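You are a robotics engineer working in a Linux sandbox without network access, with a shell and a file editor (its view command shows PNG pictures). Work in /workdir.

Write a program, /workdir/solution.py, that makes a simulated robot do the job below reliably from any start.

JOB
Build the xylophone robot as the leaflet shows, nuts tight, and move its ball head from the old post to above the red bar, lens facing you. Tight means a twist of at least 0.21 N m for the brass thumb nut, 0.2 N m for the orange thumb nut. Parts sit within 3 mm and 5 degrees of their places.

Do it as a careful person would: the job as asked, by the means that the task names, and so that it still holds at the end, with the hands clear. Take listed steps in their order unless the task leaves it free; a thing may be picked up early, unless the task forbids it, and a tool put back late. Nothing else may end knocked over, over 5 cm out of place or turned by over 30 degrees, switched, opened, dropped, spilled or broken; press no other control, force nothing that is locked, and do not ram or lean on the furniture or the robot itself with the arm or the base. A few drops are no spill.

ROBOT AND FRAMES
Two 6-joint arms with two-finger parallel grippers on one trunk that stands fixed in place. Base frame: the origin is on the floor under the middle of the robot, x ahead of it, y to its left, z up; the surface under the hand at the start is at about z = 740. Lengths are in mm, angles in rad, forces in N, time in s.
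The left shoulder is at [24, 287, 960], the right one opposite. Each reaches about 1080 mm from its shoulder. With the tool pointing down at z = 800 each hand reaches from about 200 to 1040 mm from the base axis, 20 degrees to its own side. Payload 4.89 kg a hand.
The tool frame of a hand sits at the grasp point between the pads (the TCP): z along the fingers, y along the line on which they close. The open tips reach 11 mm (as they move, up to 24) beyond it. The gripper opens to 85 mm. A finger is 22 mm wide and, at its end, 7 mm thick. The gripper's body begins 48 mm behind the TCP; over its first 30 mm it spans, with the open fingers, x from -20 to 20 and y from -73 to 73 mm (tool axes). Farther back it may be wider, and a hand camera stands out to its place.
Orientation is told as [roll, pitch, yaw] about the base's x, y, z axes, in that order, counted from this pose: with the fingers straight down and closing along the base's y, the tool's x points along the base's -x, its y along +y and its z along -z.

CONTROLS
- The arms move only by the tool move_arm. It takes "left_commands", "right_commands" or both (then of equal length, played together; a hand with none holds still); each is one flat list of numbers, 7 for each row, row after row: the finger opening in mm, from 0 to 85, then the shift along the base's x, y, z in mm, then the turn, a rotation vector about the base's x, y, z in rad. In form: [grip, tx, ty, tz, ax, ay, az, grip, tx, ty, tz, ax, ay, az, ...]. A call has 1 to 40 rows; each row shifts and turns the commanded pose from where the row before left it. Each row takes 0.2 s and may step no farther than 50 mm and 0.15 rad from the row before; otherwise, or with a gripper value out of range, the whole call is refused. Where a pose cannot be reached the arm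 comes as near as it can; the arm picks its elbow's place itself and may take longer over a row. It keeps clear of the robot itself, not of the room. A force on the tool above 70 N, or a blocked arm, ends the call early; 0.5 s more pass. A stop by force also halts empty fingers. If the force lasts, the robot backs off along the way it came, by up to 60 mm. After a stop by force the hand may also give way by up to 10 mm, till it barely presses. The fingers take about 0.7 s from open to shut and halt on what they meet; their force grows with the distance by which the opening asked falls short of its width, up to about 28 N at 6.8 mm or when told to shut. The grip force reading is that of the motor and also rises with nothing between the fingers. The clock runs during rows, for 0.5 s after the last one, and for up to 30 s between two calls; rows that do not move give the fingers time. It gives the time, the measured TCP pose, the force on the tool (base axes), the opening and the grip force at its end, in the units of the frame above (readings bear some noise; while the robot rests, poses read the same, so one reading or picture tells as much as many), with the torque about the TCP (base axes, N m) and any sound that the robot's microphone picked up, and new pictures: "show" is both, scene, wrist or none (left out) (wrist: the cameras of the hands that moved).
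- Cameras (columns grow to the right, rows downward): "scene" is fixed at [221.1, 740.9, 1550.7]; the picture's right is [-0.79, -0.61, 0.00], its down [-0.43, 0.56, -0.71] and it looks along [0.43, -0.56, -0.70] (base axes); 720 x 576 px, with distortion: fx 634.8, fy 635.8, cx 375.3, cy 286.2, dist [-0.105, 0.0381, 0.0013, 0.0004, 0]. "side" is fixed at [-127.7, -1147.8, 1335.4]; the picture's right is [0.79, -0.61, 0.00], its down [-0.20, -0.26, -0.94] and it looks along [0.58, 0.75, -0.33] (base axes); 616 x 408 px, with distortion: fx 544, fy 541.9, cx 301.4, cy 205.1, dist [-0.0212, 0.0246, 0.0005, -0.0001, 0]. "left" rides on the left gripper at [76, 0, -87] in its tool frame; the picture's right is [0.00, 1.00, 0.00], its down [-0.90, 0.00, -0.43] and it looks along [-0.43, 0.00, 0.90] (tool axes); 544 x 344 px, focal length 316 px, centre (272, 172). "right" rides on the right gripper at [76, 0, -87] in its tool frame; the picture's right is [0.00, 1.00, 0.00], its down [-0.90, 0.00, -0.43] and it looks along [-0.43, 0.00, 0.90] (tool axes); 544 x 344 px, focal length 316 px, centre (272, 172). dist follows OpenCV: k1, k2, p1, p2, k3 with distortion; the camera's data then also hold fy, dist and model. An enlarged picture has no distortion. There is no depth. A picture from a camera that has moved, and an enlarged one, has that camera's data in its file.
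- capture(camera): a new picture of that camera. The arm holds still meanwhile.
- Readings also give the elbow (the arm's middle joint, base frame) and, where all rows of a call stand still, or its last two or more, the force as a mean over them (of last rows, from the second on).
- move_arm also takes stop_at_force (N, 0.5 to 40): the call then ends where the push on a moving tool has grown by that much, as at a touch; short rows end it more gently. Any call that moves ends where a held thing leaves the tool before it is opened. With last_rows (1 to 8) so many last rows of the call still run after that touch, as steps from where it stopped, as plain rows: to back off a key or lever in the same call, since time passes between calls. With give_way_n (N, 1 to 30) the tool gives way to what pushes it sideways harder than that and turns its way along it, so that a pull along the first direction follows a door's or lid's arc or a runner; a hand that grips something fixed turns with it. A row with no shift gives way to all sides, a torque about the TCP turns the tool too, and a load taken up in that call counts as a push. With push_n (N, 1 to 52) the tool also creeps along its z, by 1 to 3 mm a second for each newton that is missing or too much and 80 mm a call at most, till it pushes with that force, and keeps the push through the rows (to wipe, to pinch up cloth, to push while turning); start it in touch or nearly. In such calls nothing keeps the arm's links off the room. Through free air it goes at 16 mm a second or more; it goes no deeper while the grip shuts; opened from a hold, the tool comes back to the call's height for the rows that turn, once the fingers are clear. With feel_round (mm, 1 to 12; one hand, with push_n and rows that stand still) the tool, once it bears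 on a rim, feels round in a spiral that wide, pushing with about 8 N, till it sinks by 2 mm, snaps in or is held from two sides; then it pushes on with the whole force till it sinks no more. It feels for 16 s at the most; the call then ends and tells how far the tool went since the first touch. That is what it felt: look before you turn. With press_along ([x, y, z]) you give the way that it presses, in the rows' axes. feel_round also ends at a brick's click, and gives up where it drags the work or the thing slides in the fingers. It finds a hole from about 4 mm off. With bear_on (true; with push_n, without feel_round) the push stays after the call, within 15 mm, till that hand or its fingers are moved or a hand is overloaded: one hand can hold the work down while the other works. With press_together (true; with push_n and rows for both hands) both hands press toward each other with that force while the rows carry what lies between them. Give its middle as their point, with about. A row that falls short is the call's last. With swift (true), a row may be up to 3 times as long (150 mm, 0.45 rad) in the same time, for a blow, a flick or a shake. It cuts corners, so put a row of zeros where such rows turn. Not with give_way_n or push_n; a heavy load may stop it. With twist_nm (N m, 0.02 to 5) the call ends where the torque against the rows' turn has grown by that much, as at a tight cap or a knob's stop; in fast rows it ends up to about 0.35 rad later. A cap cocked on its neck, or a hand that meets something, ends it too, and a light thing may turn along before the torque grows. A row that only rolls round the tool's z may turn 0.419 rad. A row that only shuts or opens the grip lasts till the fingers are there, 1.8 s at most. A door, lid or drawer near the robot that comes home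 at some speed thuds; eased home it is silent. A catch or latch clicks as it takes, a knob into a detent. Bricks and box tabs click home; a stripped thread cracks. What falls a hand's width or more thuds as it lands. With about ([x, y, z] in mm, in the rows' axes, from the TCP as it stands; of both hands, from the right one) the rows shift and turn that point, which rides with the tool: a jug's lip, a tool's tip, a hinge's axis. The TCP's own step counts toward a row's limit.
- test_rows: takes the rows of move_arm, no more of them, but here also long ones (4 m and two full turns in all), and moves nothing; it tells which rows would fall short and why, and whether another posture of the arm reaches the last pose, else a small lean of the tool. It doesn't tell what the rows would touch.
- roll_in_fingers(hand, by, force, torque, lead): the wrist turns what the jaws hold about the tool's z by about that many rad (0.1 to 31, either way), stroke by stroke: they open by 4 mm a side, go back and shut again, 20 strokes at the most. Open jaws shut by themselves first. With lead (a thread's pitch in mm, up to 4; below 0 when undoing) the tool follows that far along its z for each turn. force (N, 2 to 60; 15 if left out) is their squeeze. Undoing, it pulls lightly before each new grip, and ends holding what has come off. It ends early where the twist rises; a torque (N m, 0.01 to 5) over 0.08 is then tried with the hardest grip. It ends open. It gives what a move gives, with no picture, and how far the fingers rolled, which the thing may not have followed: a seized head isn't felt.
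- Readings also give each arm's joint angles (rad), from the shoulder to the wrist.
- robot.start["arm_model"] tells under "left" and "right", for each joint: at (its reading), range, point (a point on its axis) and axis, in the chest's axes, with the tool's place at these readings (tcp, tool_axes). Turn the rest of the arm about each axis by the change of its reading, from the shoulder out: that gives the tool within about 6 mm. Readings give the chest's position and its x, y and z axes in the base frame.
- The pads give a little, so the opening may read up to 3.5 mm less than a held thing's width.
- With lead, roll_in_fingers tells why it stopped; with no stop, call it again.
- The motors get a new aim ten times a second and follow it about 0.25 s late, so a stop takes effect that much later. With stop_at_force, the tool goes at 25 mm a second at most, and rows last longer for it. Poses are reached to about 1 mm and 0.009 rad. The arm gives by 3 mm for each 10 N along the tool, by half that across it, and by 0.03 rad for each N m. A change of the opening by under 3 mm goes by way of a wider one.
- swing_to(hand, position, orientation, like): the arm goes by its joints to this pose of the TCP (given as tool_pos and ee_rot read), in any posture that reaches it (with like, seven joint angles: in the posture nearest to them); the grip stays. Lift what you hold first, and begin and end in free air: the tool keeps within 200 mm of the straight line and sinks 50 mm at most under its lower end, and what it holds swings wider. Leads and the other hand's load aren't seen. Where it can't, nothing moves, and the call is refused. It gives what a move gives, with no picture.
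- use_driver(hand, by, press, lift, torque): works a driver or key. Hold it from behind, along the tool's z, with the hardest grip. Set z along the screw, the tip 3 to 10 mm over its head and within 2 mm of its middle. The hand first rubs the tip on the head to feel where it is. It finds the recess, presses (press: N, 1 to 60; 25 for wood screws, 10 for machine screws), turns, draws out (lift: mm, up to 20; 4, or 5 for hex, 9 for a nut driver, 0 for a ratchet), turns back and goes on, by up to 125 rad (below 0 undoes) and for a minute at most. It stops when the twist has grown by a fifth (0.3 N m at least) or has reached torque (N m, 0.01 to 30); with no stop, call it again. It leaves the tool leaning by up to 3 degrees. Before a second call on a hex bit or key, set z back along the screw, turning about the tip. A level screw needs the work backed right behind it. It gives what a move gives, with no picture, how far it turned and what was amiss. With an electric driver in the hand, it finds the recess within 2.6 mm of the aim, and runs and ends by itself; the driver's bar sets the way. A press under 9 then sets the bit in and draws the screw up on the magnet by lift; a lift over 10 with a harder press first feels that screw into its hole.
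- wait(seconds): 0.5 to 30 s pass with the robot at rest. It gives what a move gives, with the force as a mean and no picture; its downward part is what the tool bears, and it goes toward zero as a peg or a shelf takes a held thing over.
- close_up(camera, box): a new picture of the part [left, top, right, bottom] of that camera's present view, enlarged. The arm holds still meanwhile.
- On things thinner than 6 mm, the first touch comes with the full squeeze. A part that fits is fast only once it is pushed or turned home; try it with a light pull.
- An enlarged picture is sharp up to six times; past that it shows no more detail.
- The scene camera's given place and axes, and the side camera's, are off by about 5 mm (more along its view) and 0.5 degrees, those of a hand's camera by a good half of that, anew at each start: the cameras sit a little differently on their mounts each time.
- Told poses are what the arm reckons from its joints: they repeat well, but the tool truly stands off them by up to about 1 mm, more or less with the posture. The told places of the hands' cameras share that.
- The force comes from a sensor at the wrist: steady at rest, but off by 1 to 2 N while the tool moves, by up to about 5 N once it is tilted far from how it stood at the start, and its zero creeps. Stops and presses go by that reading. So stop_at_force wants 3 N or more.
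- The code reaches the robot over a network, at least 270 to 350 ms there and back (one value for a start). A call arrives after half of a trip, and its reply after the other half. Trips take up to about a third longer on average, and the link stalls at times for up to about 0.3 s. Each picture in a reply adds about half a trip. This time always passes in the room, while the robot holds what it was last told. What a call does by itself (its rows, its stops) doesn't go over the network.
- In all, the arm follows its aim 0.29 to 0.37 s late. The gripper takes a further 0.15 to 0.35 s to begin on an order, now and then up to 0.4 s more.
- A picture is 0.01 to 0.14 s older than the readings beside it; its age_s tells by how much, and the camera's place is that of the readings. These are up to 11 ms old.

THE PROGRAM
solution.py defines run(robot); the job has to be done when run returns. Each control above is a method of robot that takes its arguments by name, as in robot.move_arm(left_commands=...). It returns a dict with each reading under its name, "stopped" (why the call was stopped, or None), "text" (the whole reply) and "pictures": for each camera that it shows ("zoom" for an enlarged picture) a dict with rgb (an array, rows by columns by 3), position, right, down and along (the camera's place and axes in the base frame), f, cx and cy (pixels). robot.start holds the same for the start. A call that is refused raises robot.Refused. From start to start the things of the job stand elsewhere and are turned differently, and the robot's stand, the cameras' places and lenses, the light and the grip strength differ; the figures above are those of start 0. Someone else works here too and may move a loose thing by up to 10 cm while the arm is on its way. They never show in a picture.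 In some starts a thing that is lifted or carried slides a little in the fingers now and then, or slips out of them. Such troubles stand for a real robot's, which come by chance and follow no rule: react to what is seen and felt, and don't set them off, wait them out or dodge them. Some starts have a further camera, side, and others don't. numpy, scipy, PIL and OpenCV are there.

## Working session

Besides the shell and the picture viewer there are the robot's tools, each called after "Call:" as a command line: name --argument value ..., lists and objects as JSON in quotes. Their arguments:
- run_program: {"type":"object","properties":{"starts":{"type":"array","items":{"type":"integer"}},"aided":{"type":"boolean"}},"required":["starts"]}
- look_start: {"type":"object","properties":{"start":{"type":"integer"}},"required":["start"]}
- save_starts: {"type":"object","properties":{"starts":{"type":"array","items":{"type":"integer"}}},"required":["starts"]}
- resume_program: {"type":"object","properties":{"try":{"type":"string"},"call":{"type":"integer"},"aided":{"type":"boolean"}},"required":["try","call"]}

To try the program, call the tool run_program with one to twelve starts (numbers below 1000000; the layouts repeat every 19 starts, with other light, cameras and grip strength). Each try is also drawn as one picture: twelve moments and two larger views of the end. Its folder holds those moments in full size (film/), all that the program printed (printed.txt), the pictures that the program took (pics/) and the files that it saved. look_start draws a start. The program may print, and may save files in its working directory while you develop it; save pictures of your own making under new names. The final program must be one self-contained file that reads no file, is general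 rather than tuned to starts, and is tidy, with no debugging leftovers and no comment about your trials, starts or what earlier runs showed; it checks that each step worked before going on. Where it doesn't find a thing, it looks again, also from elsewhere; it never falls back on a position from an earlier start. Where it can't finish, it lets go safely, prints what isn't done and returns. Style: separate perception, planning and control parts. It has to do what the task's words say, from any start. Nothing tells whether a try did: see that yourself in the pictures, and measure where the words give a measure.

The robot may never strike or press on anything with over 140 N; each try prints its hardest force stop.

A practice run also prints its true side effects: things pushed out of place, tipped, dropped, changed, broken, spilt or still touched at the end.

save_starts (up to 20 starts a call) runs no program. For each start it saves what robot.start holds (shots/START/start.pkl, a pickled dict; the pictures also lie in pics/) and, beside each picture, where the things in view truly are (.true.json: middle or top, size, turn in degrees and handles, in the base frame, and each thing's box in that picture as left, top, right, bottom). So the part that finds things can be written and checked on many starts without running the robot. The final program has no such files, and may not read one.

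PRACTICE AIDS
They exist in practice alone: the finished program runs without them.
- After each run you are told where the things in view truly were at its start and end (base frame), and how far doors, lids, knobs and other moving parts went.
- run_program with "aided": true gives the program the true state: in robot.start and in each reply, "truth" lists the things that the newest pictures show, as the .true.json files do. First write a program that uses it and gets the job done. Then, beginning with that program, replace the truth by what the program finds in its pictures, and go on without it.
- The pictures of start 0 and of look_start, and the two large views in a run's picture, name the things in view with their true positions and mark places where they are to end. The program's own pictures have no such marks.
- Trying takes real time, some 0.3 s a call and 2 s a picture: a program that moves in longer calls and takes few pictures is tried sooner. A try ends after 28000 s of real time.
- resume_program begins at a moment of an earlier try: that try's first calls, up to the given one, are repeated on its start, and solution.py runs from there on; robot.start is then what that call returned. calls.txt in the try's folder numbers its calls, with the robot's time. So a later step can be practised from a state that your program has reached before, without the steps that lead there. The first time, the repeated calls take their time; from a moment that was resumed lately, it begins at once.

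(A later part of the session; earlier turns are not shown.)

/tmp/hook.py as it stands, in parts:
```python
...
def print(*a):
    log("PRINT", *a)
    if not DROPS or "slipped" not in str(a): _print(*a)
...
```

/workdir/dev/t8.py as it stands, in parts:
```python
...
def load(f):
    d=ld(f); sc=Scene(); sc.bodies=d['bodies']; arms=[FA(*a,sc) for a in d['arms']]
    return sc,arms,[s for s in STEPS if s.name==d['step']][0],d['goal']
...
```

```bash
cd /workdir; cat dev/src/4_search.py; cat dev/hook.py; cat dev/go.sh dev/ed.py dev/t16.py dev/dd.py
```

```text
# ======================================================================================
# Perception: finding the parts
# ======================================================================================

ON_TABLE = (3, 3, 0, 0, 0, 0.1)  # slack of a thing whose height and lean are known
ASKEW = (3, 3, 2, 0.1, 0.1, 0.1)


class Ground:
    """The heights of all that a falling part may come to lie on."""

    STEP = 2

    def __init__(self, bodies):
        cells = table_points(self.STEP)
        heights = np.zeros(len(cells), np.float32)
        for body in bodies:
            if body.kind != "leaflet" and lowest(body.shape, body.T) < 45:
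                near = norm((cells - body.middle)[:, :2], axis=1) < body.shape.radius
                tops = body.shape.tops(apply(inv(body.T), cells[near]), body.T[2, :3])
                heights[near] = np.maximum(heights[near], tops)
        self.heights = heights.reshape(len(np.arange(*TABLE[:, 0], self.STEP)), -1)

    def under(self, spots, offsets=np.zeros((1, 3))):
        """The height under each of the spots, moved by each of the offsets."""
        spots, offsets = (spots[:, :2] - TABLE[0]) / self.STEP, offsets[:, :2] / self.STEP
        i, j = (np.add.outer(a, b).clip(0, count - 1) for a, b, count in
                zip(np.int16(spots.T.round()), np.int16(offsets.T.round()), self.heights.shape))
        return self.heights[i, j]

    def settle(self, shape, T, spots):
        """The spots raised to where a shape at T would touch down, and whether it stays there."""
        points = apply(T, shape.skin(5))
        depths = self.under(spots, points) - np.float32(points[:, 2])
        heights = depths.max(1)
        arms = (points - apply(T, shape.centre_of_mass))[:, :2] @ circle(1, sides=8).T
        props = np.float32(depths > heights[:, None] - 2) @ np.float32(arms > -0.12 * shape.radius)
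        return spots + heights[:, None] * Z, props.all(1)


def lies_flat(kind, T):
    """Whether a part at this pose could lie on the bare table."""
    up = T[2, :3] if KIT[kind].repeats else (np.hypot(*T[2, :2]), 0, T[2, 2])
    return np.dot(KIT[kind].rests, up).max() > 0.999


def ways_to_lie(kind):
    """A part's poses with each side up that may come to the top when it falls."""
    def tilts(axis, last=2 * PI):
        width = np.ptp(shape.corners - np.outer(shape.corners @ axis, axis), axis=0).max()
        angles = np.arange(0, last + 0.01, PI / 2 / np.ceil(width / 7))
        return [np.cos(a) * Z + np.sin(a) * np.cross(axis, Z) for a in angles]

    shape, rests = SHAPES[kind], KIT[kind].rests
    if kind == "mallet":
        ups = [unit(Z - slope * X) for slope in span(0.63, 0.07)]
    elif kind == "head":
        ups = [up for axis in at_height(circle(1, sides=20), 0) for up in tilts(axis, PI)]
    elif KIT[kind].repeats:
        ups = tilts(X) + tilts(Y)
    else:
        ups = tilts(Y, PI / 2 if kind in ("column", "collar") else PI)
    ups = rests + ups
    ups = [up for k, up in enumerate(ups) if all(up @ other < 0.999 for other in ups[:k])]
    return [(kind, resting(shape, up)) for up in ups]


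def headings_of(kind, rest):
    """A resting pose turned every way about z, in steps that a picture can tell apart."""
    shape, repeats = SHAPES[kind], KIT[kind].repeats if abs(rest[2, 2]) > 0.999 else 1
    count = int(2 * PI * shape.radius / 5 / repeats) if repeats else 1
    centred = shifted(rest, -apply(rest, shape.middle) * [1, 1, 0])
    return [pose(yaw=2 * PI * k / count / max(1, repeats)) @ centred for k in range(count)]


def candidates(view, kind, poses, places, stable):
    """The likeliest pose on each patch of the table, of each pose moved to each of its places."""
    shares = np.zeros(stable.shape)
    for k in np.flatnonzero(stable.any(1)):
        shares[k, stable[k]] = view.colour_shares(kind, poses[k], places[k, stable[k]])
    patches = np.round(places[0, :, :2] / 24) @ [1, 1000]
    for patch in np.unique(patches[shares.max(0) > 0.4]):
        local, best = shares[:, patches == patch], (0.3, None)
        for k in np.flatnonzero(local.max(1) > max(0.4, 0.8 * local.max())):
            here = places[k, patches == patch]
            middle = here.mean(0)
            scores = view.scores(SHAPES[kind], shifted(poses[k], middle), here - middle, 3)
            scores *= np.minimum(1, local[k] / 0.55)
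            if scores.max() > best[0]:
                best = scores.max(), shifted(poses[k], here[scores.argmax()])
        if best[1] is not None:
            yield best


def guesses(views, kind, rest, spots, ground):
    """Where each view suggests a part that rests in this way, on the ground if one is given."""
    shape, poses = SHAPES[kind], headings_of(kind, rest)
    middles = spots + apply(poses[0], shape.middle) + (ground.under(spots) * Z if ground else 0)
    hollow = max(0, shape.distance(shape.middle[None])[0]) + (15 if ground else 9)
    near = np.array([view.shows(middles + 10 * Z) & (view.way_to_paint(kind, middles) < hollow)
                     for view in views])
    spots, near = spots[near.any(0)], near[:, near.any(0)]
    settled = [ground.settle(shape, T, spots) if ground else (spots, np.ones(len(spots), bool))
               for T in poses]
    places, stable = (np.array(column) for column in zip(*settled))
    return [guess for view, mask in zip(views, near)
            for guess in candidates(view, kind, poses, places[:, mask], stable[:, mask])]


def merit(body, views, coarseness=1):
    """How sure it is that the body is there, from the two views that tell most for it."""
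    here, votes = np.zeros((1, 3)), [0.0] * (not views)
    for view in views:
        edges = view.scores(body.shape, body.T, here, coarseness)[0]
        colour = view.colour_shares(body.kind, body.T, here)[0]
        votes.append(max(edges * min(1, colour / 0.55), 2 * edges - 1))
    return float(np.mean(sorted(votes)[-2:]))


def overlap(first, second):
    if norm(first.middle - second.middle) > first.shape.radius + second.shape.radius:
        return False
    return any(a.shape.distance(apply(inv(a.T) @ b.T, b.shape.core)).min() < -1
               for a, b in ((first, second), (second, first)))


def likeliest_twin(kind, T, views):
    """Of the poses in which a part's bulk fills the same room, the one that explains most edges."""
    def evidence(twin):
        fit = refine(shape, twin, views, [0.2] * 3 + [0] * 3, reaches=[0.8])
        return fit.seen * (fit.support - 0.5) + 5 * (twin is T)

    if kind != "carriage" and not kind.endswith(("nut", "link")):
        return T
    shape = SHAPES[kind]
    bulk = pose(shape.solids[0].points.mean(0))
    twins = [T @ bulk @ nudge(np.r_[0, 0, 0, PI * axis]) @ inv(bulk) for axis in (X, Y, Z)]
    twins = [twin for twin in twins if abs(lowest(shape, twin) - lowest(shape, T)) < 1.5]
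    return max([T] + twins, key=evidence) if twins else T


def fit_at_rest(body, T, views, reaches):
    fit = refine(body.shape, T, views, ASKEW if body.askew else ON_TABLE, None, reaches)
    T = likeliest_twin(body.kind, fit.T, views)
    if body.kind == "mallet":
        across = unit(np.cross(Z, T[:3, 0]))
        T = from_axes(T[:3, 3], across, np.cross(T[:3, 0], across))
    return fit._replace(T=T)


def seeing(views, body):
    core = apply(body.T, body.shape.core)
    return [view for view in views if view.shows(core + 10 * Z).mean() > 0.7]


def detect(views, rests, spots, known, ground=None):
    """The things that the views show on the spots, the surest first, none within a known one.

    rests lists the ways in which they may lie, as pairs of a kind and a pose. Without a ground
    they lie on the table.
    """
    for body in [] if ground else known:
        near = norm(spots - body.middle, axis=1) < body.shape.radius
        near[near] = body.shape.distance(apply(inv(body.T), spots[near] + 4 * Z)) < 3
        spots = spots[~near]
    found = []
    for kind in dict(rests):
        bodies, scores, tried = [], [], []
        for rest in (rest for other, rest in rests if other == kind):
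            for score, T in guesses(views, kind, rest, spots, ground):
                askew = bool(ground) and (lowest(SHAPES[kind], T) > 1 or not lies_flat(kind, T))
                bodies.append(Body(kind, T, askew=askew))
                scores.append(merit(bodies[-1], seeing(views, bodies[-1]), 3) if ground else score)
        for body in (bodies[k] for k in np.argsort(scores)[::-1]):
            core = apply(body.T, body.shape.core)
            if len(tried) > (40 if ground else 6 * KIT[kind].count + 4):
                break
            if (any(norm(core - other, axis=1).mean() < (4 if ground else 8) for other in tried)
                    or any(overlap(body, other) for other in known)):
                continue
            tried.append(core)
            witnesses = seeing(views, body)
            if witnesses:
                body.T, support, _ = fit_at_rest(body, body.T, witnesses, (3, 2, 1))
                body.sureness = (merit(body, witnesses) + support) / 2 - 0.05 * body.askew
                found += [body] if lowest(body.shape, body.T) > -3 else []
    return winners(found)


def winners(bodies):
    """The bodies that no surer one is in the way of, the surest first."""
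    kept = []
    for body in sorted(bodies, key=lambda body: -body.sureness):
        if body.sureness > 0.2 and not any(overlap(body, other) for other in kept):
            kept.append(body)
    return kept


def find_fallen(scene, rests, views, spots):
    """The parts that seem to rest on the spots in one of these ways, on the table or on things."""
    things = [(TRIM, np.eye(4))] + [(body.shape, body.T) for body in scene.bodies]
    return detect([view.overlook(things) for view in views], rests, spots, scene.bodies,
                  Ground(scene.bodies))


def find_leaflet(views):
    shape = SHAPES["leaflet"]
    places = grid((80, 140), span(120, 60) + 60, span(0.25, 0.02))
    poses = [pose((x, y, 0), yaw) for x, y, yaw in places]
    T = best_of(shape, views, poses, grid(span(32, 4), span(32, 4), [0]), 5)
    return refine(shape, T, views, (6, 6, 0, 0, 0, 0.03), reaches=(6, 4, 2))


def follow(body, views, distance=6, angle=0.1):
    """Fits a resting body anew, which may have slid or turned by this much."""
    is_round = not KIT[body.kind].repeats and abs(body.T[2, 2]) > 0.999
    angles = [0] if is_round else span(angle, 1.5 / body.shape.radius)
    shifts = grid(span(distance, 1.5), span(distance, 1.5), [0])
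    T = best_of(body.shape, views, turned(body.shape, body.T, Z, angles), shifts, 1.5)
    return fit_at_rest(body, T, views, (2, 1.2, 0.7, 0.5))


def fit_heading(kind, fit, views):
    """Searches for the ball head's turn on its own, as nothing but the lens tells it."""
    if kind != "head":
        return fit
    poses = [fit.T @ pose(yaw=yaw) for yaw in span(0.5, 0.02)]
    T = best_of(SHAPES[kind], views, poses, np.zeros((1, 3)), 0.5)
    found = refine(SHAPES[kind], T, views, (0.2, 0.2, 0.2, 0, 0, 0.05), T, (0.7, 0.5))
    return found if found.support > fit.support + 0.02 else fit


def fit_in_hand(load, view, opening):
    """Fits a held part, which may have slid between the pads; the pose is in the tool's frame."""
    shape, T = load.shape, view.tool @ load.T
    pads = view.tool @ pose((0, 0, fingertip(opening) - 7))
    between_pads = apply(pads, grid(span(10, 2), [0], np.arange(-29, 7.0)))
    poses = [pads @ pose(pitch=a) @ inv(pads) @ T for a in span(0.45, 1.5 / shape.radius)]
    shifts = grid(span(12, 1.5), [0], span(15, 1.5)) @ pads[:3, :3].T
    slack = (1.5, 0.5, 1.5, 0.008, 0.04, 0.008)
    fit, moved = (refine(shape, guess, [view], slack, pads)
                  for guess in (T, best_of(shape, [view], poses, shifts, 1.5)))
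    if (moved.support > fit.support + 0.08
            and shape.distance(apply(inv(moved.T), between_pads)).min() < 0):
        fit = moved
    fit = fit_heading(load.kind, fit, [view])
    return fit._replace(T=inv(view.tool) @ fit.T)


def fit_in_place(kind, goal, way, views):
    """Fits a part that is on its seat; a link's sag is left out of the pose that it gives."""
    shape, is_round, sagging = SHAPES[kind], not KIT[kind].repeats, kind.endswith("link")
    edge = pose(18 * X * sagging)
    poses = [goal @ edge @ pose(pitch=sag) @ inv(edge) for sag in np.arange(1 + 10 * sagging) / 60]
    T = best_of(shape, views, poses, np.arange(-2.0, 20)[:, None] * -way, 1)
    turns = (0, 0, 0) if is_round else (0.005, 0.005 + 0.03 * sagging, 0.03)
    fit = fit_heading(kind, refine(shape, T, views, (*(0.5 + abs(way)), *turns), T @ edge), views)
    level = pose(yaw=turn_between(goal, fit.T)[2]) @ shifted(goal, -goal[:3, 3])
    return fit._replace(T=shifted(level, (fit.T @ edge)[:3, 3]) @ inv(edge))


def spots_around(place, radius):
    spots = table_points(3)
    return spots[norm((spots - place)[:, :2], axis=1) < radius]


def review(scene, views, spots):
    """Brings the scene up to date with what the views show on these spots of the table."""
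    doubtful = []
    for body in scene.loose():
        witnesses = seeing(views, body)
        if witnesses and norm((spots - body.middle)[:, :2], axis=1).min() < 10:
            body.T, support, _ = follow(body, witnesses)
            body.sureness = max(merit(body, witnesses), support - 0.25)
            if body.sureness < 0.6:
                scene.bodies.remove(body)
                doubtful += [body] if body.sureness > 0.35 else []
    for body in winners(doubtful + detect(views, AS_LAID_OUT, spots, scene.bodies)):
        rivals = [other for other in scene.bodies if other.kind == body.kind
                  and other.sureness > body.sureness - 0.15]
        least = 0 if body in doubtful else 0.5
        if body.sureness > (least if len(rivals) < KIT[body.kind].count else 0.68):
            scene.bodies.append(body)


import pickle, time, traceback, os
np.set_printoptions(suppress=True, precision=2, linewidth=200)
LOG = []
CALLS = [0]
RESUME = None
DROPS = {}
SEED = 0
ARMED = [None]
RNG = [None]
def log(*a):
    LOG.append(f"[{CALLS[0]}] " + " ".join(str(x) for x in a))
    open("log.txt", "a").write(LOG[-1] + "\n")
import warnings; warnings.filterwarnings('ignore', 'Gimbal')
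def ps(T):
    return f"{T[:3,3]} rpy{np.degrees(Rotation.from_matrix(T[:3,:3]).as_euler('xyz'))}"
class Spy:
    def __init__(s, robot): s._r = robot; s.start = robot.start; s.Refused = robot.Refused; s.truth = {}
    def __getattr__(s, name):
        f = getattr(s._r, name)
        def g(**k):
            CALLS[0] += 1
            if name == "move_arm" and ARMED[0] is not None:
                key = "left_commands" if "left_commands" in k else "right_commands"
                rows = np.reshape(k[key], (-1, 7))
                if rows[0, 0] == 0 and abs(rows[:, 1:4]).sum() > 1:
                    n, w = ARMED[0]
                    if n >= len(rows): ARMED[0] = (n - len(rows), w)
                    else:
                        rows = np.r_[rows, np.zeros((max(0, n + 9 - len(rows)), 7))]
                        rows[n:n + 3, 0] = min(85, w + 8)
                        k = dict(k, **{key: [float(x) for x in rows.ravel()]}); ARMED[0] = None
                        log("   DROP at row", n)
            r = f(**k)
            if name in ("move_arm", "roll_in_fingers"):
                side = k.get("hand") or ("left" if "left_commands" in k else "right")
                opts = {a: b for a, b in k.items() if "commands" not in a and a != "press_along"}
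                if opts or r["stopped"] or r.get("heard"):
                    log("  ", name, side, opts, "t", r["time"], "pos", r[side + "_tool_pos"], "F", r[side + "_contact_force"], "w", r[side + "_gripper_width"], "stop:", r["stopped"], "heard:", r.get("heard"))
                if name == "roll_in_fingers": log("   ROLL", r[side + "_ft_torque"], {a: b for a, b in r.items() if not a.startswith(("left_", "right_", "chest", "text", "pictures", "stopped"))})
            return r
        return g
def wrap(cls, name, before=None, after=None):
    f = getattr(cls, name)
    def g(self, *a, **k):
        if before: before(self, *a, **k)
        try:
            r = f(self, *a, **k)
        except Setback as e:
            log("  !!", name, e); raise
        if after: after(self, r, *a, **k)
        return r
    setattr(cls, name, g)
def state(b):
    return pickle.dumps(dict(bodies=[vars(x) for x in b.scene.bodies], built={n: b.scene.bodies.index(x) for n, x in b.built.items()},
        arms=[{k: (vars(v) if isinstance(v, Body) else v) for k, v in vars(a).items() if k not in ("robot", "scene", "reply")} for a in b.arms], model=b.robot.start["arm_model"], calls=CALLS[0]))
def mk(d):
    x = Body(d["kind"], d["T"]); vars(x).update(d); return x
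def restore(b, path):
    d = pickle.load(open(path, "rb")); b.scene.bodies[:] = [mk(x) for x in d["bodies"]]
    b.built = {n: b.scene.bodies[i] for n, i in d["built"].items()}; CALLS[0] = d["calls"]
    b.robot.start = dict(b.robot.start, arm_model=d["model"])
    for a, v in zip(b.arms, d["arms"]):
        vars(a).update(v); a.load = mk(a.load) if a.load else None; a.reply = b.robot.start
def at_step(b, step):
    CUR[0] = step.name
    log("STEP", step.name, "cpu", round(time.process_time()), "t", max(a.reply["time"] for a in b.arms))
    open(f"ck_{CALLS[0]}.pkl", "wb").write(state(b))
def show_scene(b, *a):
    for a in b.arms: log(a.side, "frame", ps(a.frame), "mount", ps(a.mount))
    log("scene", "; ".join(f"{x.kind} {np.round(x.middle).astype(int)} {x.sureness:.2f}" for x in b.scene.bodies))
def sabotage(b, step):
    n = -DROPS.get(step.name, 0)
    if n <= 0: return
    body = b.scene.loose(step.kind)[0]
    c = pose(apply(body.T, body.shape.solids[0].points.mean(0) if "link" in step.kind else body.shape.middle))
    body.T = c @ nudge(np.r_[0, 0, 0, PI * body.T[:3, 0]]) @ inv(c) @ body.T
    chk = Arm.check_load; Arm.check_load = lambda a: True
    try:
        for k in range(n):
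            plan = min(filter(None, [plan_regrasp(b.scene, b.arms, a, body, step.place) for a in b.arms]), key=by_cost)
            arm = b.use(plan.arm); arm.grip = float(plan.grasp.opening); arm.travel(backed_off(plan.grasp.tool, HOVER))
            arm.take(body, plan.grasp); arm.set_down(plan.goal)
            body = Body(step.kind, plan.goal); b.scene.bodies[:] = [x for x in b.scene.bodies if x.kind != step.kind] + [body]
        b.scene.lose(body)
    except Setback as e:
        log("sabotage failed", e)
    Arm.check_load = chk; log("SABOTAGED")
wrap(Builder, "do", before=sabotage)
wrap(Builder, "do", before=at_step)
wrap(Builder, "get_to_know_the_table", after=show_scene)
wrap(Arm, "take", before=lambda a, body, g: log(" take", a.side, body.kind, ps(body.T), f"sure {body.sureness:.2f} cost {g.cost:.1f} w {g.width} open {g.opening} lean {lean_of(g.tool):.2f}"),
     after=lambda a, r, body, g: log("  held", ps(a.load.T), "w", a.read("gripper_width")))
def arm_drop(a, body, g):
    if RNG[0] is None: RNG[0] = np.random.default_rng(SEED + int(abs(a.robot.start["left_tool_pos"][0] * 10)))
    if DROPS.get(CUR[0], 0) > 0 and FINAL[0]:
        DROPS[CUR[0]] -= 1; ARMED[0] = (int(RNG[0].integers(1, 12)), g.width); PENDING[0] = ARMED[0]; ARMED[0] = None
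CUR, FINAL, PENDING = [None], [True], [None]
wrap(Arm, "take", before=arm_drop)
def gripped(a, r, opening):
    if opening == 0 and PENDING[0]: ARMED[0], PENDING[0] = PENDING[0], None
    elif opening: ARMED[0] = None
wrap(Arm, "set_grip", after=gripped)
_plan_step = plan_step
def plan_step(*a):
    t = time.process_time(); p = _plan_step(*a); FINAL[0] = bool(p and p.is_final)
    if p is None or not p.is_final: log("   plan", None if p is None else f"regrasp {p.arm.side} cost {p.cost:.1f} lean {lean_of(p.grasp.tool):.2f} -> {ps(p.goal)}", f"cpu {time.process_time() - t:.0f}"); dump("plan", bodies=[dict(vars(b)) for b in a[0].bodies], views=[], step=a[2].name, goal=a[3], arms=[(x.side, x.frame, x.tool) for x in a[1]])
    return p
wrap(Arm, "insert", before=lambda a, st, goal: log(" insert goal", ps(goal), "base", (a.frame @ goal)[:3, 3]),
     after=lambda a, r, st, goal: log("  inserted", r, "off", ps(inv(goal) @ a.tool @ a.load.T), "F", a.read("contact_force")))
wrap(Arm, "set_down", before=lambda a, goal: log(" set_down", ps(goal)))
wrap(Builder, "search", before=lambda b, *a: log(" search", a, b.scene.clue))
_ff = find_fallen
def find_fallen(scene, rests, views, spots):
    t = time.process_time(); kind = rests[0][0]
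    dump("spot", kind=kind, bodies=[dict(vars(x)) for x in scene.bodies], views=[pack(v) for v in views], spots=spots if len(spots) < 30000 else None)
    r = _ff(scene, rests, views, spots)
    log("   spot", kind, len(rests), len(spots), f"cpu {time.process_time() - t:.0f}", " | ".join(f"{x.sureness:.2f} {np.round(x.middle)} up {x.T[2,:3].round(1)}" for x in r[:2]))
    return r
_print = print
def print(*a):
    log("PRINT", *a)
    if not DROPS or "slipped" not in str(a): _print(*a)
def spy_fn(name, fmt):
    f = globals()[name]
    def g(*a, **k):
        r = f(*a, **k); log("  ", name, fmt(r, *a, **k)); return r
    globals()[name] = g
def pack(v):
    names = {id(s): k for k, s in SHAPES.items()}; names.update({id(fingers(w)): w for w in range(86)})
    return dict(pic=dict(rgb=cv2.imencode(".png", v.rgb)[1], f=v.focal, cx=v.centre[0] + .5, cy=v.centre[1] + .5, position=v.told[:3, 3], right=v.told[:3, 0], down=v.told[:3, 1], along=v.told[:3, 2]),
                camera=v.camera, tool=v.tool, blockers=[(names[id(s)], T) for s, T in v.blockers])
def dump(tag, **k):
    pickle.dump(k, open(f"d_{CALLS[0]:04d}_{tag}.pkl", "wb"))
def f_hand(r, load, view, opening):
    dump("hand", kind=load.kind, T=load.T, views=[pack(view)], opening=opening)
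    return f"{load.kind} sup {r.support:.2f} seen {r.seen} d {(r.T - load.T)[:3,3]} {np.degrees(turn_between(load.T, r.T))}"
def f_place(r, kind, goal, way, views):
    dump("place", kind=kind, T=goal, way=way, views=[pack(v) for v in views])
    return f"{kind} sup {r.support:.2f} seen {r.seen} d {ps(inv(goal) @ r.T)}"
spy_fn("fit_in_hand", f_hand); spy_fn("fit_in_place", f_place)
_review = review
def review(scene, views, spots):
    before = {id(b): (b.kind, b.middle) for b in scene.loose()}
    dump("review", bodies=[dict(vars(b)) for b in scene.bodies], views=[pack(v) for v in views], spots=spots if len(spots) < 9000 else None)
    _review(scene, views, spots)
    now = {id(b): b for b in scene.loose()}
    ch = [f"-{k}{np.round(m)}" for i, (k, m) in before.items() if i not in now] + [f"+{b.kind}{np.round(b.middle)}{b.sureness:.2f}" for i, b in now.items() if i not in before]
    if ch and before: log("   review", *ch)
spy_fn("calibrate", lambda r, *a: f"sup {r[2]:.2f}")
_reg = Arm.register
def reg(a, p):
    f = a.frame; _reg(a, p); log("   register", (a.frame - f)[:3, 3]) if norm(a.frame - f) > .6 else 0
Arm.register = reg
_rem = Builder.remeasure
def rem(b, body, arm, p):
    _rem(b, body, arm, p); n = [k for k, x in b.built.items() if x is body][0]
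    log("   remeasure", n, ps(inv(PLACES[n]) @ body.T))
Builder.remeasure = rem
_run = run
def run(robot):
    if RESUME:
        Builder.get_to_know_the_table = lambda b: restore(b, RESUME)
        _do = Builder.do
        Builder.do = lambda b, st: None if st.name in b.built else _do(b, st)
    try:
        _run(Spy(robot))
    except Exception:
        robot.capture(camera="scene")
        log(traceback.format_exc()); print(traceback.format_exc())
    log("END cpu", round(time.process_time()))
#!/bin/bash
# usage: go.sh [checkpoint|-] [drops dict] [seed]
cd /workdir
cp dev/hook.py /tmp/hook.py
if [ -n "$1" ] && [ "$1" != - ]; then sed -i "s#^RESUME = None#RESUME = '/workdir/$1'#" /tmp/hook.py; fi
if [ -n "$2" ]; then sed -i "s#^DROPS = {}#DROPS = $2#; s#^SEED = 0#SEED = ${3:-0}#" /tmp/hook.py; fi
python3 dev/build.py /tmp/hook.py
python3 -c "import solution"
def sub(p,old,new,count=1):
    s=open(p).read(); assert old in s,(p,old); open(p,'w').write(s.replace(old,new,count))
def between(p,a,b,new):
    s=open(p).read(); i=s.index(a); j=s.index(b,i) if b else len(s); open(p,'w').write(s[:i]+new+s[j:])
G,C,P,S,L,K,J=['/workdir/dev/src/'+n+'.py' for n in '1_geometry 2_catalogue 3_perception 4_search 5_planning 6_control 7_job'.split()]
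import sys; sys.path.insert(0,'/workdir/dev')
from t8 import *
sc,arms,st,goal=load(sys.argv[1])
p=plan_step(sc,arms,st,goal); a=p.arm
hover=backed_off(p.grasp.tool,HOVER); print('hover',ps(hover),'open',p.grasp.opening,'from',ps(a.tool), 'shoulder', a.reach.shoulder)
skin=hand_skin(int(sys.argv[2]))
for m in (12,4):
    r=plan_route(sc,a.reach,skin,a.tool,hover,m)
    if r: break
print('margin',m)
poses=[a.tool]
for g in r: print('leg',ps(g)); poses+=a.reach.steps(poses[-1],g,42,0.12)+[g]
for k,T in enumerate(poses):
    pts=apply(T,hand_skin(p.grasp.opening)); print(k,ps(T),'stretch %.0f cross %.0f roll %.2f gap %.1f'%(a.reach.wrist(T[:3,3],T[:3,2])[1],a.reach.crossing(T),a.reach.roll(T),sc.gap(pts)))
import sys,glob; sys.path.insert(0,'/workdir/dev')
from t1 import *
np.set_printoptions(suppress=True,precision=2,linewidth=200)
def unpack(d):
    p=dict(d['pic']); p['rgb']=cv2.imdecode(p['rgb'],1)
    return View(p,d['camera'],d['tool'],[(SHAPES[k] if isinstance(k,str) else fingers(k),T) for k,T in d['blockers']])
def mk(d):
    x=Body(d['kind'],d['T']); vars(x).update(d); return x
def ld(f):
    d=pickle.load(open(f,'rb')); d['views']=[unpack(v) for v in d['views']]
    if 'bodies' in d: d['bodies']=[mk(b) for b in d['bodies']]
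    return d
def ps(T): return f"{T[:3,3]} rpy{np.degrees(Rotation.from_matrix(T[:3,:3]).as_euler('xyz'))}"
```

```bash
cd /workdir; ls runs/044_start1033 | head -100 | tr '\n' ' '; echo; awk '/STEP upper link/,0' runs/044_start1033/log.txt | cut -c1-330 | head -70
```

```text
calls.txt ck_114.pkl ck_130.pkl ck_146.pkl ck_183.pkl ck_220.pkl ck_236.pkl ck_255.pkl ck_271.pkl ck_293.pkl ck_309.pkl ck_336.pkl ck_46.pkl ck_62.pkl ck_80.pkl ck_97.pkl d_0046_review.pkl d_0048_review.pkl d_0055_hand.pkl d_0058_hand.pkl d_0062_place.pkl d_0064_review.pkl d_0071_hand.pkl d_0076_hand.pkl d_0080_place.pkl d_0083_review.pkl d_0090_hand.pkl d_0093_hand.pkl d_0097_place.pkl d_0100_review.pkl d_0107_hand.pkl d_0110_hand.pkl d_0114_place.pkl d_0116_review.pkl d_0123_hand.pkl d_0126_hand.pkl d_0130_place.pkl d_0132_review.pkl d_0139_hand.pkl d_0142_hand.pkl d_0146_place.pkl d_0148_review.pkl d_0155_hand.pkl d_0173_hand.pkl d_0179_hand.pkl d_0183_place.pkl d_0185_review.pkl d_0192_hand.pkl d_0210_hand.pkl d_0216_hand.pkl d_0220_place.pkl d_0222_review.pkl d_0229_hand.pkl d_0232_hand.pkl d_0236_place.pkl d_0239_review.pkl d_0246_hand.pkl d_0251_hand.pkl d_0255_place.pkl d_0257_review.pkl d_0264_hand.pkl d_0267_hand.pkl d_0271_place.pkl d_0273_review.pkl d_0280_hand.pkl d_0285_hand.pkl d_0293_place.pkl d_0295_review.pkl d_0302_hand.pkl d_0305_hand.pkl d_0309_place.pkl d_0312_review.pkl d_0319_hand.pkl d_0325_hand.pkl d_0332_place.pkl d_0336_place.pkl d_0339_review.pkl d_0346_hand.pkl d_0355_hand.pkl d_0359_place.pkl d_0363_place.pkl d_0367_place.pkl d_0373_spot.pkl d_0380_spot.pkl d_0387_spot.pkl d_0394_spot.pkl d_0400_spot.pkl d_0419_spot.pkl d_0426_spot.pkl d_0432_spot.pkl d_0438_spot.pkl d_0444_spot.pkl d_0450_spot.pkl d_0456_plan.pkl d_0456_spot.pkl d_0475_spot.pkl d_0482_spot.pkl d_0488_spot.pkl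 d_0494_plan.pkl d_0494_spot.pkl 
[293] STEP upper link cpu 69 t 722.8
[295]  take right upper link [-165.77 -292.42    0.  ] rpy[ 0.    0.   87.95] sure 0.73 cost 1.8 w 28 open 42 lean 0.00
[297]    move_arm right {'stop_at_force': 5} t 731.4 pos [571.5, -353.9, 766.9] F [0.5, -0.5, 1.0] w 41.6 stop: None heard: None
[299]   held [-5.53  0.   26.93] rpy[180.    -0.17   0.16] w 28.1
[301]    remeasure lower link [-0.44  0.35  0.  ] rpy[ 0.    0.   -0.36]
[302]    fit_in_hand upper link sup 0.98 seen 339 d [-0.29 -0.21  1.08] [0.05 0.7  0.03]
[302]  insert goal [-59.81 -59.56 106.1 ] rpy[  0.   0. 135.] base [ 675.09 -125.64  846.18]
[304]    move_arm right {'stop_at_force': 4} t 744.3 pos [671.6, -121.6, 874.3] F [-0.2, -0.5, 1.6] w 28.1 stop: stopped in row 8 (right hand): the force on the tool changed by as much as was asked; the commanded pose now lies on the row's line, as far along as the tool got heard: None
[305]    fit_in_hand upper link sup 0.97 seen 331 d [-0.02  0.03 -0.01] [-0.04  0.06 -0.02]
[305]   inserted True off [ 0.16 -0.13  0.19] rpy[-0.1  -0.18 -0.01] F [-0.2 -0.5  1.6]
[309]    fit_in_place upper link sup 0.93 seen 391 d [-0.07  0.08  0.21] rpy[ 0.    0.   -0.46]
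[309] STEP orange nut cpu 71 t 749.1
[312]  take left orange nut [-362.54  -47.      0.  ] rpy[ 0.    0.   -0.54] sure 0.83 cost 1.9 w 25.5 open 39 lean 0.00
[314]    move_arm left {'stop_at_force': 5} t 764.2 pos [373.3, -113.6, 766.3] F [0.4, -0.4, 0.6] w 38.9 stop: None heard: None
[316]   held [ 0.3   0.   27.86] rpy[-179.89    0.11 -179.94] w 25.6
[318]    register [-0.65 -0.4   0.15]
[318]    remeasure lower link [-0.54  0.43  0.  ] rpy[ 0.    0.   -0.45]
[319]    fit_in_hand orange nut sup 0.96 seen 163 d [-0.01  0.08 -0.64] [ 0.18 -0.6  -0.  ]
[319]  insert goal [-59.78 -59.45 118.1 ] rpy[  0.   0. -15.] base [ 675.49 -125.69  856.6 ]
[321]    move_arm left {'stop_at_force': 4} t 776.9 pos [676.7, -126.4, 896.6] F [-0.3, 0.3, -0.1] w 25.2 stop: stopped in row 3 (left hand): the force on the tool changed by as much as was asked; the commanded pose now lies on the row's line, as far along as the tool got heard: None
[322]    move_arm left {'push_n': 9, 'give_way_n': 1.5} t 779.5 pos [676.9, -126.3, 890.8] F [2.6, 0.5, 11.5] w 24.5 stop: None heard: None
[323]    move_arm left {'push_n': 9, 'give_way_n': 1.5} t 782.0 pos [677.0, -126.3, 890.8] F [0.0, 0.8, 8.2] w 24.5 stop: None heard: None
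[325]    fit_in_hand orange nut sup 0.93 seen 118 d [ 1.32  0.07 -0.96] [ 0.15 -0.91  0.01]
[325]   inserted True off [-0.84  0.25  7.89] rpy[ 0.07 -0.02 -0.62] F [ 0.9 -0.5  4.9]
[326]    roll_in_fingers left {'hand': 'left', 'by': 31, 'lead': 1.0, 'torque': 0.3} t 849.3 pos [674.7, -126.0, 885.8] F [0.4, -0.3, 0.6] w 37.3 stop: None heard: None
[326]    ROLL [0.04, 0.07, -0.02] {'time': 849.3, 'fingers rolled': 18.675, 'strokes': 7}
[327]    roll_in_fingers left {'hand': 'left', 'by': 31, 'lead': 1.0, 'torque': 0.3} t 914.3 pos [675.8, -126.3, 883.3] F [-0.5, 0.7, 1.2] w 36.0 stop: None heard: None
[327]    ROLL [-0.1, -0.06, -0.03] {'time': 914.3, 'fingers rolled': 15.708, 'strokes': 6}
[328]    roll_in_fingers left {'hand': 'left', 'by': 31, 'lead': 1.0, 'torque': 0.3} t 950.0 pos [675.7, -126.1, 883.0] F [-0.5, -0.2, 0.5] w 36.0 stop: the twist at the wrist rose to the torque asked for heard: None
[328]    ROLL [0.03, -0.07, -0.03] {'time': 950.0, 'fingers rolled': 3.526, 'strokes': 4}
[329]    roll_in_fingers left {'hand': 'left', 'by': 1, 'lead': 1.0, 'torque': 0.4} t 962.8 pos [675.7, -126.1, 882.8] F [-0.2, -0.7, 0.5] w 37.3 stop: the twist at the wrist rose to the torque asked for heard: None
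[329]    ROLL [0.09, -0.02, -0.03] {'time': 962.8, 'fingers rolled': 0.0, 'strokes': 2}
[332]    fit_in_place orange nut sup 0.95 seen 161 d [-0.59  0.54  2.1 ] rpy[ 0.  0. -0.]
[336]    fit_in_place orange nut sup 0.97 seen 340 d [-0.23  0.31  0.79] rpy[ 0.  0. -0.]
[336] STEP collar cpu 73 t 968.5
[339]  take right collar [ -31.11 -155.86    0.  ] rpy[ 0.   0.  -0.6] sure 0.83 cost 2.9 w 28 open 42 lean 0.15
[341]    move_arm right {'stop_at_force': 5} t 999.1 pos [705.0, -223.2, 768.0] F [-0.1, -0.5, 1.5] w 42.5 stop: None heard: None
[343]   held [ 2.92  0.   28.4 ] rpy[171.52  -0.01 -90.07] w 25.9
[345]    remeasure upper link [ 0.11 -0.36  0.  ] rpy[ 0.    0.   -0.46]
[346]    fit_in_hand collar sup 0.95 seen 143 d [-0.6  -0.17 -0.44] [ 0.2   0.03 -0.02]
[346]  insert goal [-119.34    0.81  118.1 ] rpy[  0.   0. -75.] base [615.29 -65.   857.93]
[348]    move_arm right {'stop_at_force': 4} t 1011.9 pos [615.0, -65.9, 912.0] F [-0.1, -0.8, 2.0] w 25.9 stop: stopped in row 3 (right hand): the force on the tool changed by as much as was asked; the commanded pose now lies on the row's line, as far along as the tool got heard: None
[349]    move_arm right {'push_n': 9, 'give_way_n': 1.5} t 1014.4 pos [614.8, -66.1, 911.8] F [1.0, -1.7, 8.8] w 25.9 stop: None heard: None
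[351]    move_arm right {'push_n': 9, 'feel_round': 3} t 1022.4 pos [617.0, -62.7, 886.8] F [0.0, -0.5, 2.4] w 25.9 stop: stopped in row 8 (right hand): it sank and bears again, or is held from two sides; the commanded pose is now the measured one heard: None
[353]    move_arm right {'push_n': 9, 'give_way_n': 1.5} t 1026.1 pos [617.1, -62.8, 886.5] F [-0.6, -0.4, 7.3] w 25.9 stop: None heard: None
[355]    fit_in_hand collar sup 0.88 seen 117 d [ 0.02 -0.05 -0.16] [ 0.15  0.13 -0.01]
[355]   inserted True off [-2.17  3.61  1.12] rpy[ 0.07  0.21 -0.36] F [0.  0.  3.9]
[359]    fit_in_place collar sup 0.92 seen 175 d [-2.29  2.39  3.79] rpy[ 0.  0. -0.]
[363]    fit_in_place collar sup 0.41 seen 369 d [-1.61 -1.07 10.47] rpy[ 0.  0. -0.]
[367]    fit_in_place collar sup 0.47 seen 539 d [-0.87  1.34  5.36] rpy[ 0.  0. -0.]
[367] PRINT the collar is not seen in its place
[367]  search ('collar', 0.4) [-119.34    0.81  124.1 ]
[373]    spot collar 2 117480 cpu 3 0.45 [-156.  344.   29.] up [ 1.  -0.  -0.1] | 0.38 [ -18. -110.   53.] up [ 1.  -0.  -0.1]
[380]    spot collar 5 112 cpu 1 0.30 [-160.  359.   28.] up [1. 0. 0.]
[387]    spot collar 5 109 cpu 1 0.35 [  -7. -122.   53.] up [ 1.  0. -0.]
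[387]    spot collar 5 13964 cpu 4 0.37 [-45.  78.  22.] up [ 1.  -0.  -0.1] | 0.33 [ -15. -114.   53.] up [1. 0. 0.]
[394]    spot collar 5 106 cpu 1 
[400]    spot collar 5 106 cpu 1 
[419]    spot collar 2 117480 cpu 6 0.44 [-136.  252.   20.] up [ 1.  -0.  -0.2] | 0.43 [-38. 203.  19.] up [ 1. -0.  0.]
[426]    spot collar 5 105 cpu 1 0.33 [-123.  254.   22.] up [0.9 0.  0.4] | 0.22 [-139.  266.   19.] up [ 0.9 -0.   0.4]
[432]    spot collar 5 108 cpu 1 0.26 [-40. 208.  21.] up [ 1. -0.  0.]
[438]    spot collar 5 106 cpu 1 0.22 [-43. 137.  16.] up [ 1.  -0.  -0.1]
[438]    spot collar 5 117480 cpu 13 0.52 [-74. 253.  21.] up [ 0.9 -0.   0.4] | 0.50 [-106.  255.   19.] up [0.9 0.  0.4]
[444]    spot collar 5 108 cpu 1 0.32 [-61. 261.  18.] up [0.9 0.  0.4] | 0.28 [-90. 252.  21.] up [ 1.  0. -0.]
[450]    spot collar 5 105 cpu 2 0.28 [-116.  255.   23.] up [0.9 0.  0.4] | 0.21 [-91. 263.  17.] up [ 1. -0. -0.]
[456]    spot collar 5 112 cpu 2 
[456]    plan None cpu 0
[456] PRINT no collar is seen that the hands can take
[456]  search ('collar', -0.4) None
[475]    spot collar 2 117480 cpu 7 0.48 [-165.  443.   30.] up [ 1. -0.  0.] | 0.38 [-50.  37.  18.] up [ 1.  0. -0.]
```

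```bash
cd /workdir; ls -a runs/044_start1033 | grep -v pkl; for d in runs/040_* runs/044_*; do echo "$d $(grep -E 'remeasure upper link' $d/log.txt | sed 's/.*upper link//' | tr '\n' ' ' | tr -s ' ')"; awk '/STEP collar/,/STEP head/' $d/log.txt | grep -E 'inserted|fit_in_place' | cut -c1-120| head -3; done
```

```text
.
..
calls.txt
film
film.png
log.txt
pics
printed.txt
solution.py
runs/040_start1003  [ 0.34 -0.34 0. ] rpy[ 0. 0. -1.34] [ 0.4 -0.23 0. ] rpy[ 0. 0. -1.58] 
[312]   inserted True off [ 0.22 -0.2   0.13] rpy[ 0.18 -0.2  -0.1 ] F [-0.6  0.1  1.1]
[317]    fit_in_place collar sup 0.95 seen 177 d [-0.51 -0.81  0.91] rpy[ 0.  0. -0.]
runs/040_start1010  [-0.35 -0.65 0. ] rpy[ 0. 0. -0.67] [-0.59 -0.45 0. ] rpy[ 0. 0. -0.66] 
[312]   inserted True off [-0.19 -0.36  0.89] rpy[ 0.39 -0.25 -0.31] F [ 0.4 -0.4  4.6]
[317]    fit_in_place collar sup 0.92 seen 178 d [-0.2  -1.13  1.33] rpy[0. 0. 0.]
[321]    fit_in_place collar sup 0.95 seen 345 d [-0.17 -0.86  0.86] rpy[0. 0. 0.]
runs/040_start1011  [ 0.05 -0.52 0. ] rpy[ 0. 0. -1.05] [-0.17 -0.35 0. ] rpy[ 0. 0. -1.31] 
[338]   inserted True off [-0.26 -0.22  1.18] rpy[ 0.05 -0.12  0.33] F [1.1 0.8 4.6]
[343]    fit_in_place collar sup 0.96 seen 177 d [-0.38 -0.41  1.99] rpy[0. 0. 0.]
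[347]    fit_in_place collar sup 0.97 seen 344 d [ 0.26 -0.3   0.55] rpy[0. 0. 0.]
runs/040_start1012  [ 0.01 -0.29 0. ] rpy[ 0. 0. -1.07] [-0.33 -0.25 0. ] rpy[ 0. 0. -1.32] 
[347]   inserted True off [ 0.41 -0.42  0.9 ] rpy[ 0.   -0.26 -0.35] F [-0.4 -0.2  4.9]
[352]    fit_in_place collar sup 0.92 seen 175 d [ 0.05 -0.84  1.93] rpy[ 0.  0. -0.]
[356]    fit_in_place collar sup 0.95 seen 343 d [ 0.46 -0.57  0.81] rpy[ 0.  0. -0.]
runs/040_start1013  [ 0.39 -0.35 0. ] rpy[ 0. 0. -1.47] [ 0.29 -0.3 -0. ] rpy[ 0. 0. -1.39] 
[337]   inserted True off [ 0.21 -0.1   1.41] rpy[-0.09 -0.41 -0.1 ] F [1.2 0.5 5. ]
[342]    fit_in_place collar sup 0.97 seen 177 d [-0.31 -0.09  2.45] rpy[0. 0. 0.]
[346]    fit_in_place collar sup 0.97 seen 344 d [ 0.25 -0.21  1.13] rpy[0. 0. 0.]
runs/040_start1014  [-0.6 -0.52 0. ] rpy[ 0. 0. -0.91] [-0.56 -0.33 0. ] rpy[ 0. 0. -1.07] 
[353]   inserted True off [0.36 0.39 0.63] rpy[-0.01  0.08 -0.18] F [ 0.  -0.2  3.8]
[358]    fit_in_place collar sup 0.88 seen 180 d [ 0.1  -0.53  1.37] rpy[ 0.  0. -0.]
runs/040_start1022  [ 0.66 -0.43 0. ] rpy[ 0. 0. -1.55] [ 0.63 -0.31 0. ] rpy[ 0. 0. -1.5] 
[356]   inserted True off [ 0.12 -0.34  0.92] rpy[-0.   -0.26 -0.2 ] F [0.5 0.3 4.9]
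[361]    fit_in_place collar sup 0.97 seen 175 d [-0.12 -1.17  1.93] rpy[ 0.  0. -0.]
[365]    fit_in_place collar sup 0.98 seen 344 d [ 0.24 -0.89  0.88] rpy[ 0.  0. -0.]
runs/040_start1041  [ 0.17 0.03 -0. ] rpy[ 0. 0. -1.47] [ 0.17 0.03 -0. ] rpy[ 0. 0. -1.47] 
[367]   inserted True off [0.6  0.01 1.32] rpy[-0.2  -0.4  -0.34] F [1.2 0.9 5.4]
[372]    fit_in_place collar sup 0.96 seen 178 d [-0.01  0.2   2.54] rpy[ 0.  0. -0.]
[376]    fit_in_place collar sup 0.96 seen 343 d [0.72 0.35 0.82] rpy[ 0.  0. -0.]
runs/044_start1026  [-0.52 -0.49 -0. ] rpy[ 0. 0. -0.85] [-0.59 -0.38 -0. ] rpy[ 0. 0. -0.97] 
[332]   inserted True off [-0.01 -0.28  1.33] rpy[-0.1  -0.23  0.11] F [ 0.  -0.5  3.4]
[337]    fit_in_place collar sup 0.95 seen 178 d [-1.26  0.12  1.94] rpy[0. 0. 0.]
[341]    fit_in_place collar sup 0.96 seen 347 d [-0.9   0.06  1.17] rpy[0. 0. 0.]
runs/044_start1027  [-0.04 -0.77 0. ] rpy[ 0. 0. -1.29] [-0.37 -0.63 0. ] rpy[ 0. 0. -1.55] 
[344]   inserted True off [-0.23 -0.38  0.6 ] rpy[-0.15 -0.08 -0.44] F [ 0.2 -0.4 -0.6]
[349]    fit_in_place collar sup 0.96 seen 175 d [-0.48 -0.97  1.16] rpy[0. 0. 0.]
[353]    fit_in_place collar sup 0.98 seen 342 d [-0.24 -0.87  0.57] rpy[0. 0. 0.]
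runs/044_start1028  [ 0.15 -0.51 -0. ] rpy[ 0. 0. -1.34] [ 0.11 -0.37 -0. ] rpy[ 0. 0. -1.51] 
[340]   inserted True off [-0.32 -0.27  0.94] rpy[ 0.06 -0.17 -0.11] F [1.2 0.2 4. ]
[345]    fit_in_place collar sup 0.97 seen 177 d [-0.72 -0.68  1.71] rpy[0. 0. 0.]
[349]    fit_in_place collar sup 0.97 seen 344 d [-0.29 -0.64  0.58] rpy[0. 0. 0.]
runs/044_start1029  [-0.66 -0.63 0. ] rpy[ 0. 0. -0.91] [-0.69 -0.52 0. ] rpy[ 0. 0. -1.14] 
[358]   inserted True off [0.49 0.09 0.97] rpy[-0.24 -0.22 -0.06] F [ 0.1  0.4 -0.4]
[363]    fit_in_place collar sup 0.90 seen 181 d [0.47 0.91 1.59] rpy[ 0.  0. -0.]
[367]    fit_in_place collar sup 0.94 seen 350 d [0.24 0.64 0.54] rpy[ 0.  0. -0.]
runs/044_start1030  [ 0.08 -0.54 0. ] rpy[ 0. 0. -0.97] [ 0.02 -0.4 0. ] rpy[ 0. 0. -1.05] 
[321]   inserted True off [ 0.2  -0.12  1.33] rpy[ 0.07 -0.54 -0.09] F [0.1 0.7 4.4]
[326]    fit_in_place collar sup 0.96 seen 179 d [-1.05 -0.64  1.97] rpy[0. 0. 0.]
[330]    fit_in_place collar sup 0.98 seen 345 d [-0.49 -0.54  1.03] rpy[0. 0. 0.]
runs/044_start1031  [ 0.52 -0.52 0. ] rpy[ 0. 0. -1.32] [ 0.27 -0.34 0. ] rpy[ 0. 0. -1.36] 
[321]   inserted True off [ 0.17 -0.09  1.18] rpy[ 0.09 -0.05  0.12] F [-0.1 -0.4  4.7]
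[326]    fit_in_place collar sup 0.95 seen 176 d [-0.14 -0.57  2.01] rpy[ 0.  0. -0.]
[330]    fit_in_place collar sup 0.96 seen 344 d [ 0.36 -0.22  0.25] rpy[ 0.  0. -0.]
runs/044_start1032  [ 0.33 -0.61 -0. ] rpy[ 0. 0. -1.2] [ 0.14 -0.39 -0. ] rpy[ 0. 0. -1.29] 
[376]   inserted True off [0.26 0.04 1.48] rpy[-0.02 -0.37  0.1 ] F [ 1.3 -1.   4. ]
[381]    fit_in_place collar sup 0.97 seen 176 d [-0.74 -0.03  2.23] rpy[0. 0. 0.]
[385]    fit_in_place collar sup 0.97 seen 345 d [-0.15 -0.12  1.03] rpy[0. 0. 0.]
runs/044_start1033  [ 0.11 -0.36 0. ] rpy[ 0. 0. -0.46] 
[355]   inserted True off [-2.17  3.61  1.12] rpy[ 0.07  0.21 -0.36] F [0.  0.  3.9]
[359]    fit_in_place collar sup 0.92 seen 175 d [-2.29  2.39  3.79] rpy[ 0.  0. -0.]
[363]    fit_in_place collar sup 0.41 seen 369 d [-1.61 -1.07 10.47] rpy[ 0.  0. -0.]
runs/044_start1034  [-0.09 -0.61 0. ] rpy[ 0. 0. -1.05] [-0.13 -0.44 0. ] rpy[ 0. 0. -1.32] 
[311]   inserted True off [ 0.45 -0.34  0.84] rpy[ 0.11 -0.2  -0.1 ] F [0.5 0.8 4.6]
[316]    fit_in_place collar sup 0.94 seen 175 d [-0.27 -0.58  1.62] rpy[0. 0. 0.]
[320]    fit_in_place collar sup 0.97 seen 342 d [ 0.23 -0.37  0.47] rpy[0. 0. 0.]
runs/044_start1035  [-0. -0.56 0. ] rpy[ 0. 0. -1.14] [-0.15 -0.37 0. ] rpy[ 0. 0. -1.28] 
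[350]   inserted True off [ 0.33 -0.35  0.95] rpy[-0.05 -0.17 -0.07] F [ 0.2 -0.1  4. ]
[355]    fit_in_place collar sup 0.96 seen 180 d [-0.87  0.34  1.6 ] rpy[ 0.  0. -0.]
[359]    fit_in_place collar sup 0.97 seen 348 d [-0.65  0.15  0.63] rpy[ 0.  0. -0.]
```

```bash
cd /workdir; f=$(ls shots/*/pics/*scene.true.json | head -1); python3 -c "
import json,sys
d=json.load(open('$f')); print(type(d)); 
L=d if isinstance(d,list) else d.get('things',d)
for x in L:
    if 'link' in str(x): print(x)
"; sed -n '305,340p' runs/044_start1033/calls.txt | cut -c1-200
```

```text
<class 'dict'>
{'name': 'lower neck link', 'centre': [724.0, -340.0, 758.0], 'size': [115.0, 28.0, 36.0], 'yaw': -100.0, 'tilt': 0, 'foot_top_z': [740.0, 776.0], 'box': [472, 155, 514, 189]}
{'name': 'upper neck link', 'centre': [468.0, -219.0, 758.0], 'size': [115.0, 28.0, 37.0], 'yaw': 35.0, 'tilt': 0, 'foot_top_z': [740.0, 777.0], 'box': [546, 235, 609, 257]}
305 744.8 s close_up
306 747.0 s move_arm
307 749.1 s move_arm
308 749.4 s capture
309 750.0 s close_up
310 754.6 s move_arm
311 759.6 s move_arm
312 760.0 s capture
313 762.5 s move_arm
314 764.2 s move_arm
315 766.4 s move_arm
316 768.3 s move_arm
317 772.8 s move_arm
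318 773.1 s capture
319 773.8 s close_up
320 775.4 s move_arm
321 776.9 s move_arm
322 779.5 s move_arm
323 782.0 s move_arm
324 783.1 s move_arm
325 783.4 s close_up
326 849.3 s roll_in_fingers
327 914.3 s roll_in_fingers
328 950.0 s roll_in_fingers
329 962.8 s roll_in_fingers
330 964.5 s move_arm
331 964.9 s capture
332 965.5 s close_up
333 968.5 s move_arm
334 968.8 s capture
335 969.3 s capture
336 969.9 s close_up
337 982.8 s move_arm
338 987.1 s move_arm
339 987.4 s capture
340 997.3 s move_arm
```

```bash
cd /workdir; cat > solution.py <<'EOF'
def run(robot):
    def show(tag, r0):
        r = robot.capture(camera="scene")
        t = r.get("truth")
        t = t.get("things", t) if isinstance(t, dict) else t
        items = [x for x in t if isinstance(x, dict) and ('link' in x['name'] or 'orange' in x['name'])] if isinstance(t, list) else t
        print(tag, r0.get("left_tool_pos"), r0.get("stopped"), r0.get("fingers rolled"), [(x['name'][:6], x['centre'], x.get('yaw'), x.get('tilt')) for x in items] if isinstance(items, list) else items)
    show("start", robot.start)
    robot.close_up(camera="scene", box=[300, 150, 500, 310])
    for k in range(24):
        r = robot.roll_in_fingers(hand="left", by=2.67, lead=1.0, torque=0.3)
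        show(k, r)
        if r["stopped"]: break
    r = robot.roll_in_fingers(hand="left", by=1, lead=1.0, torque=0.4)
    show("top", r)
EOF
```

```text
(no output)
```

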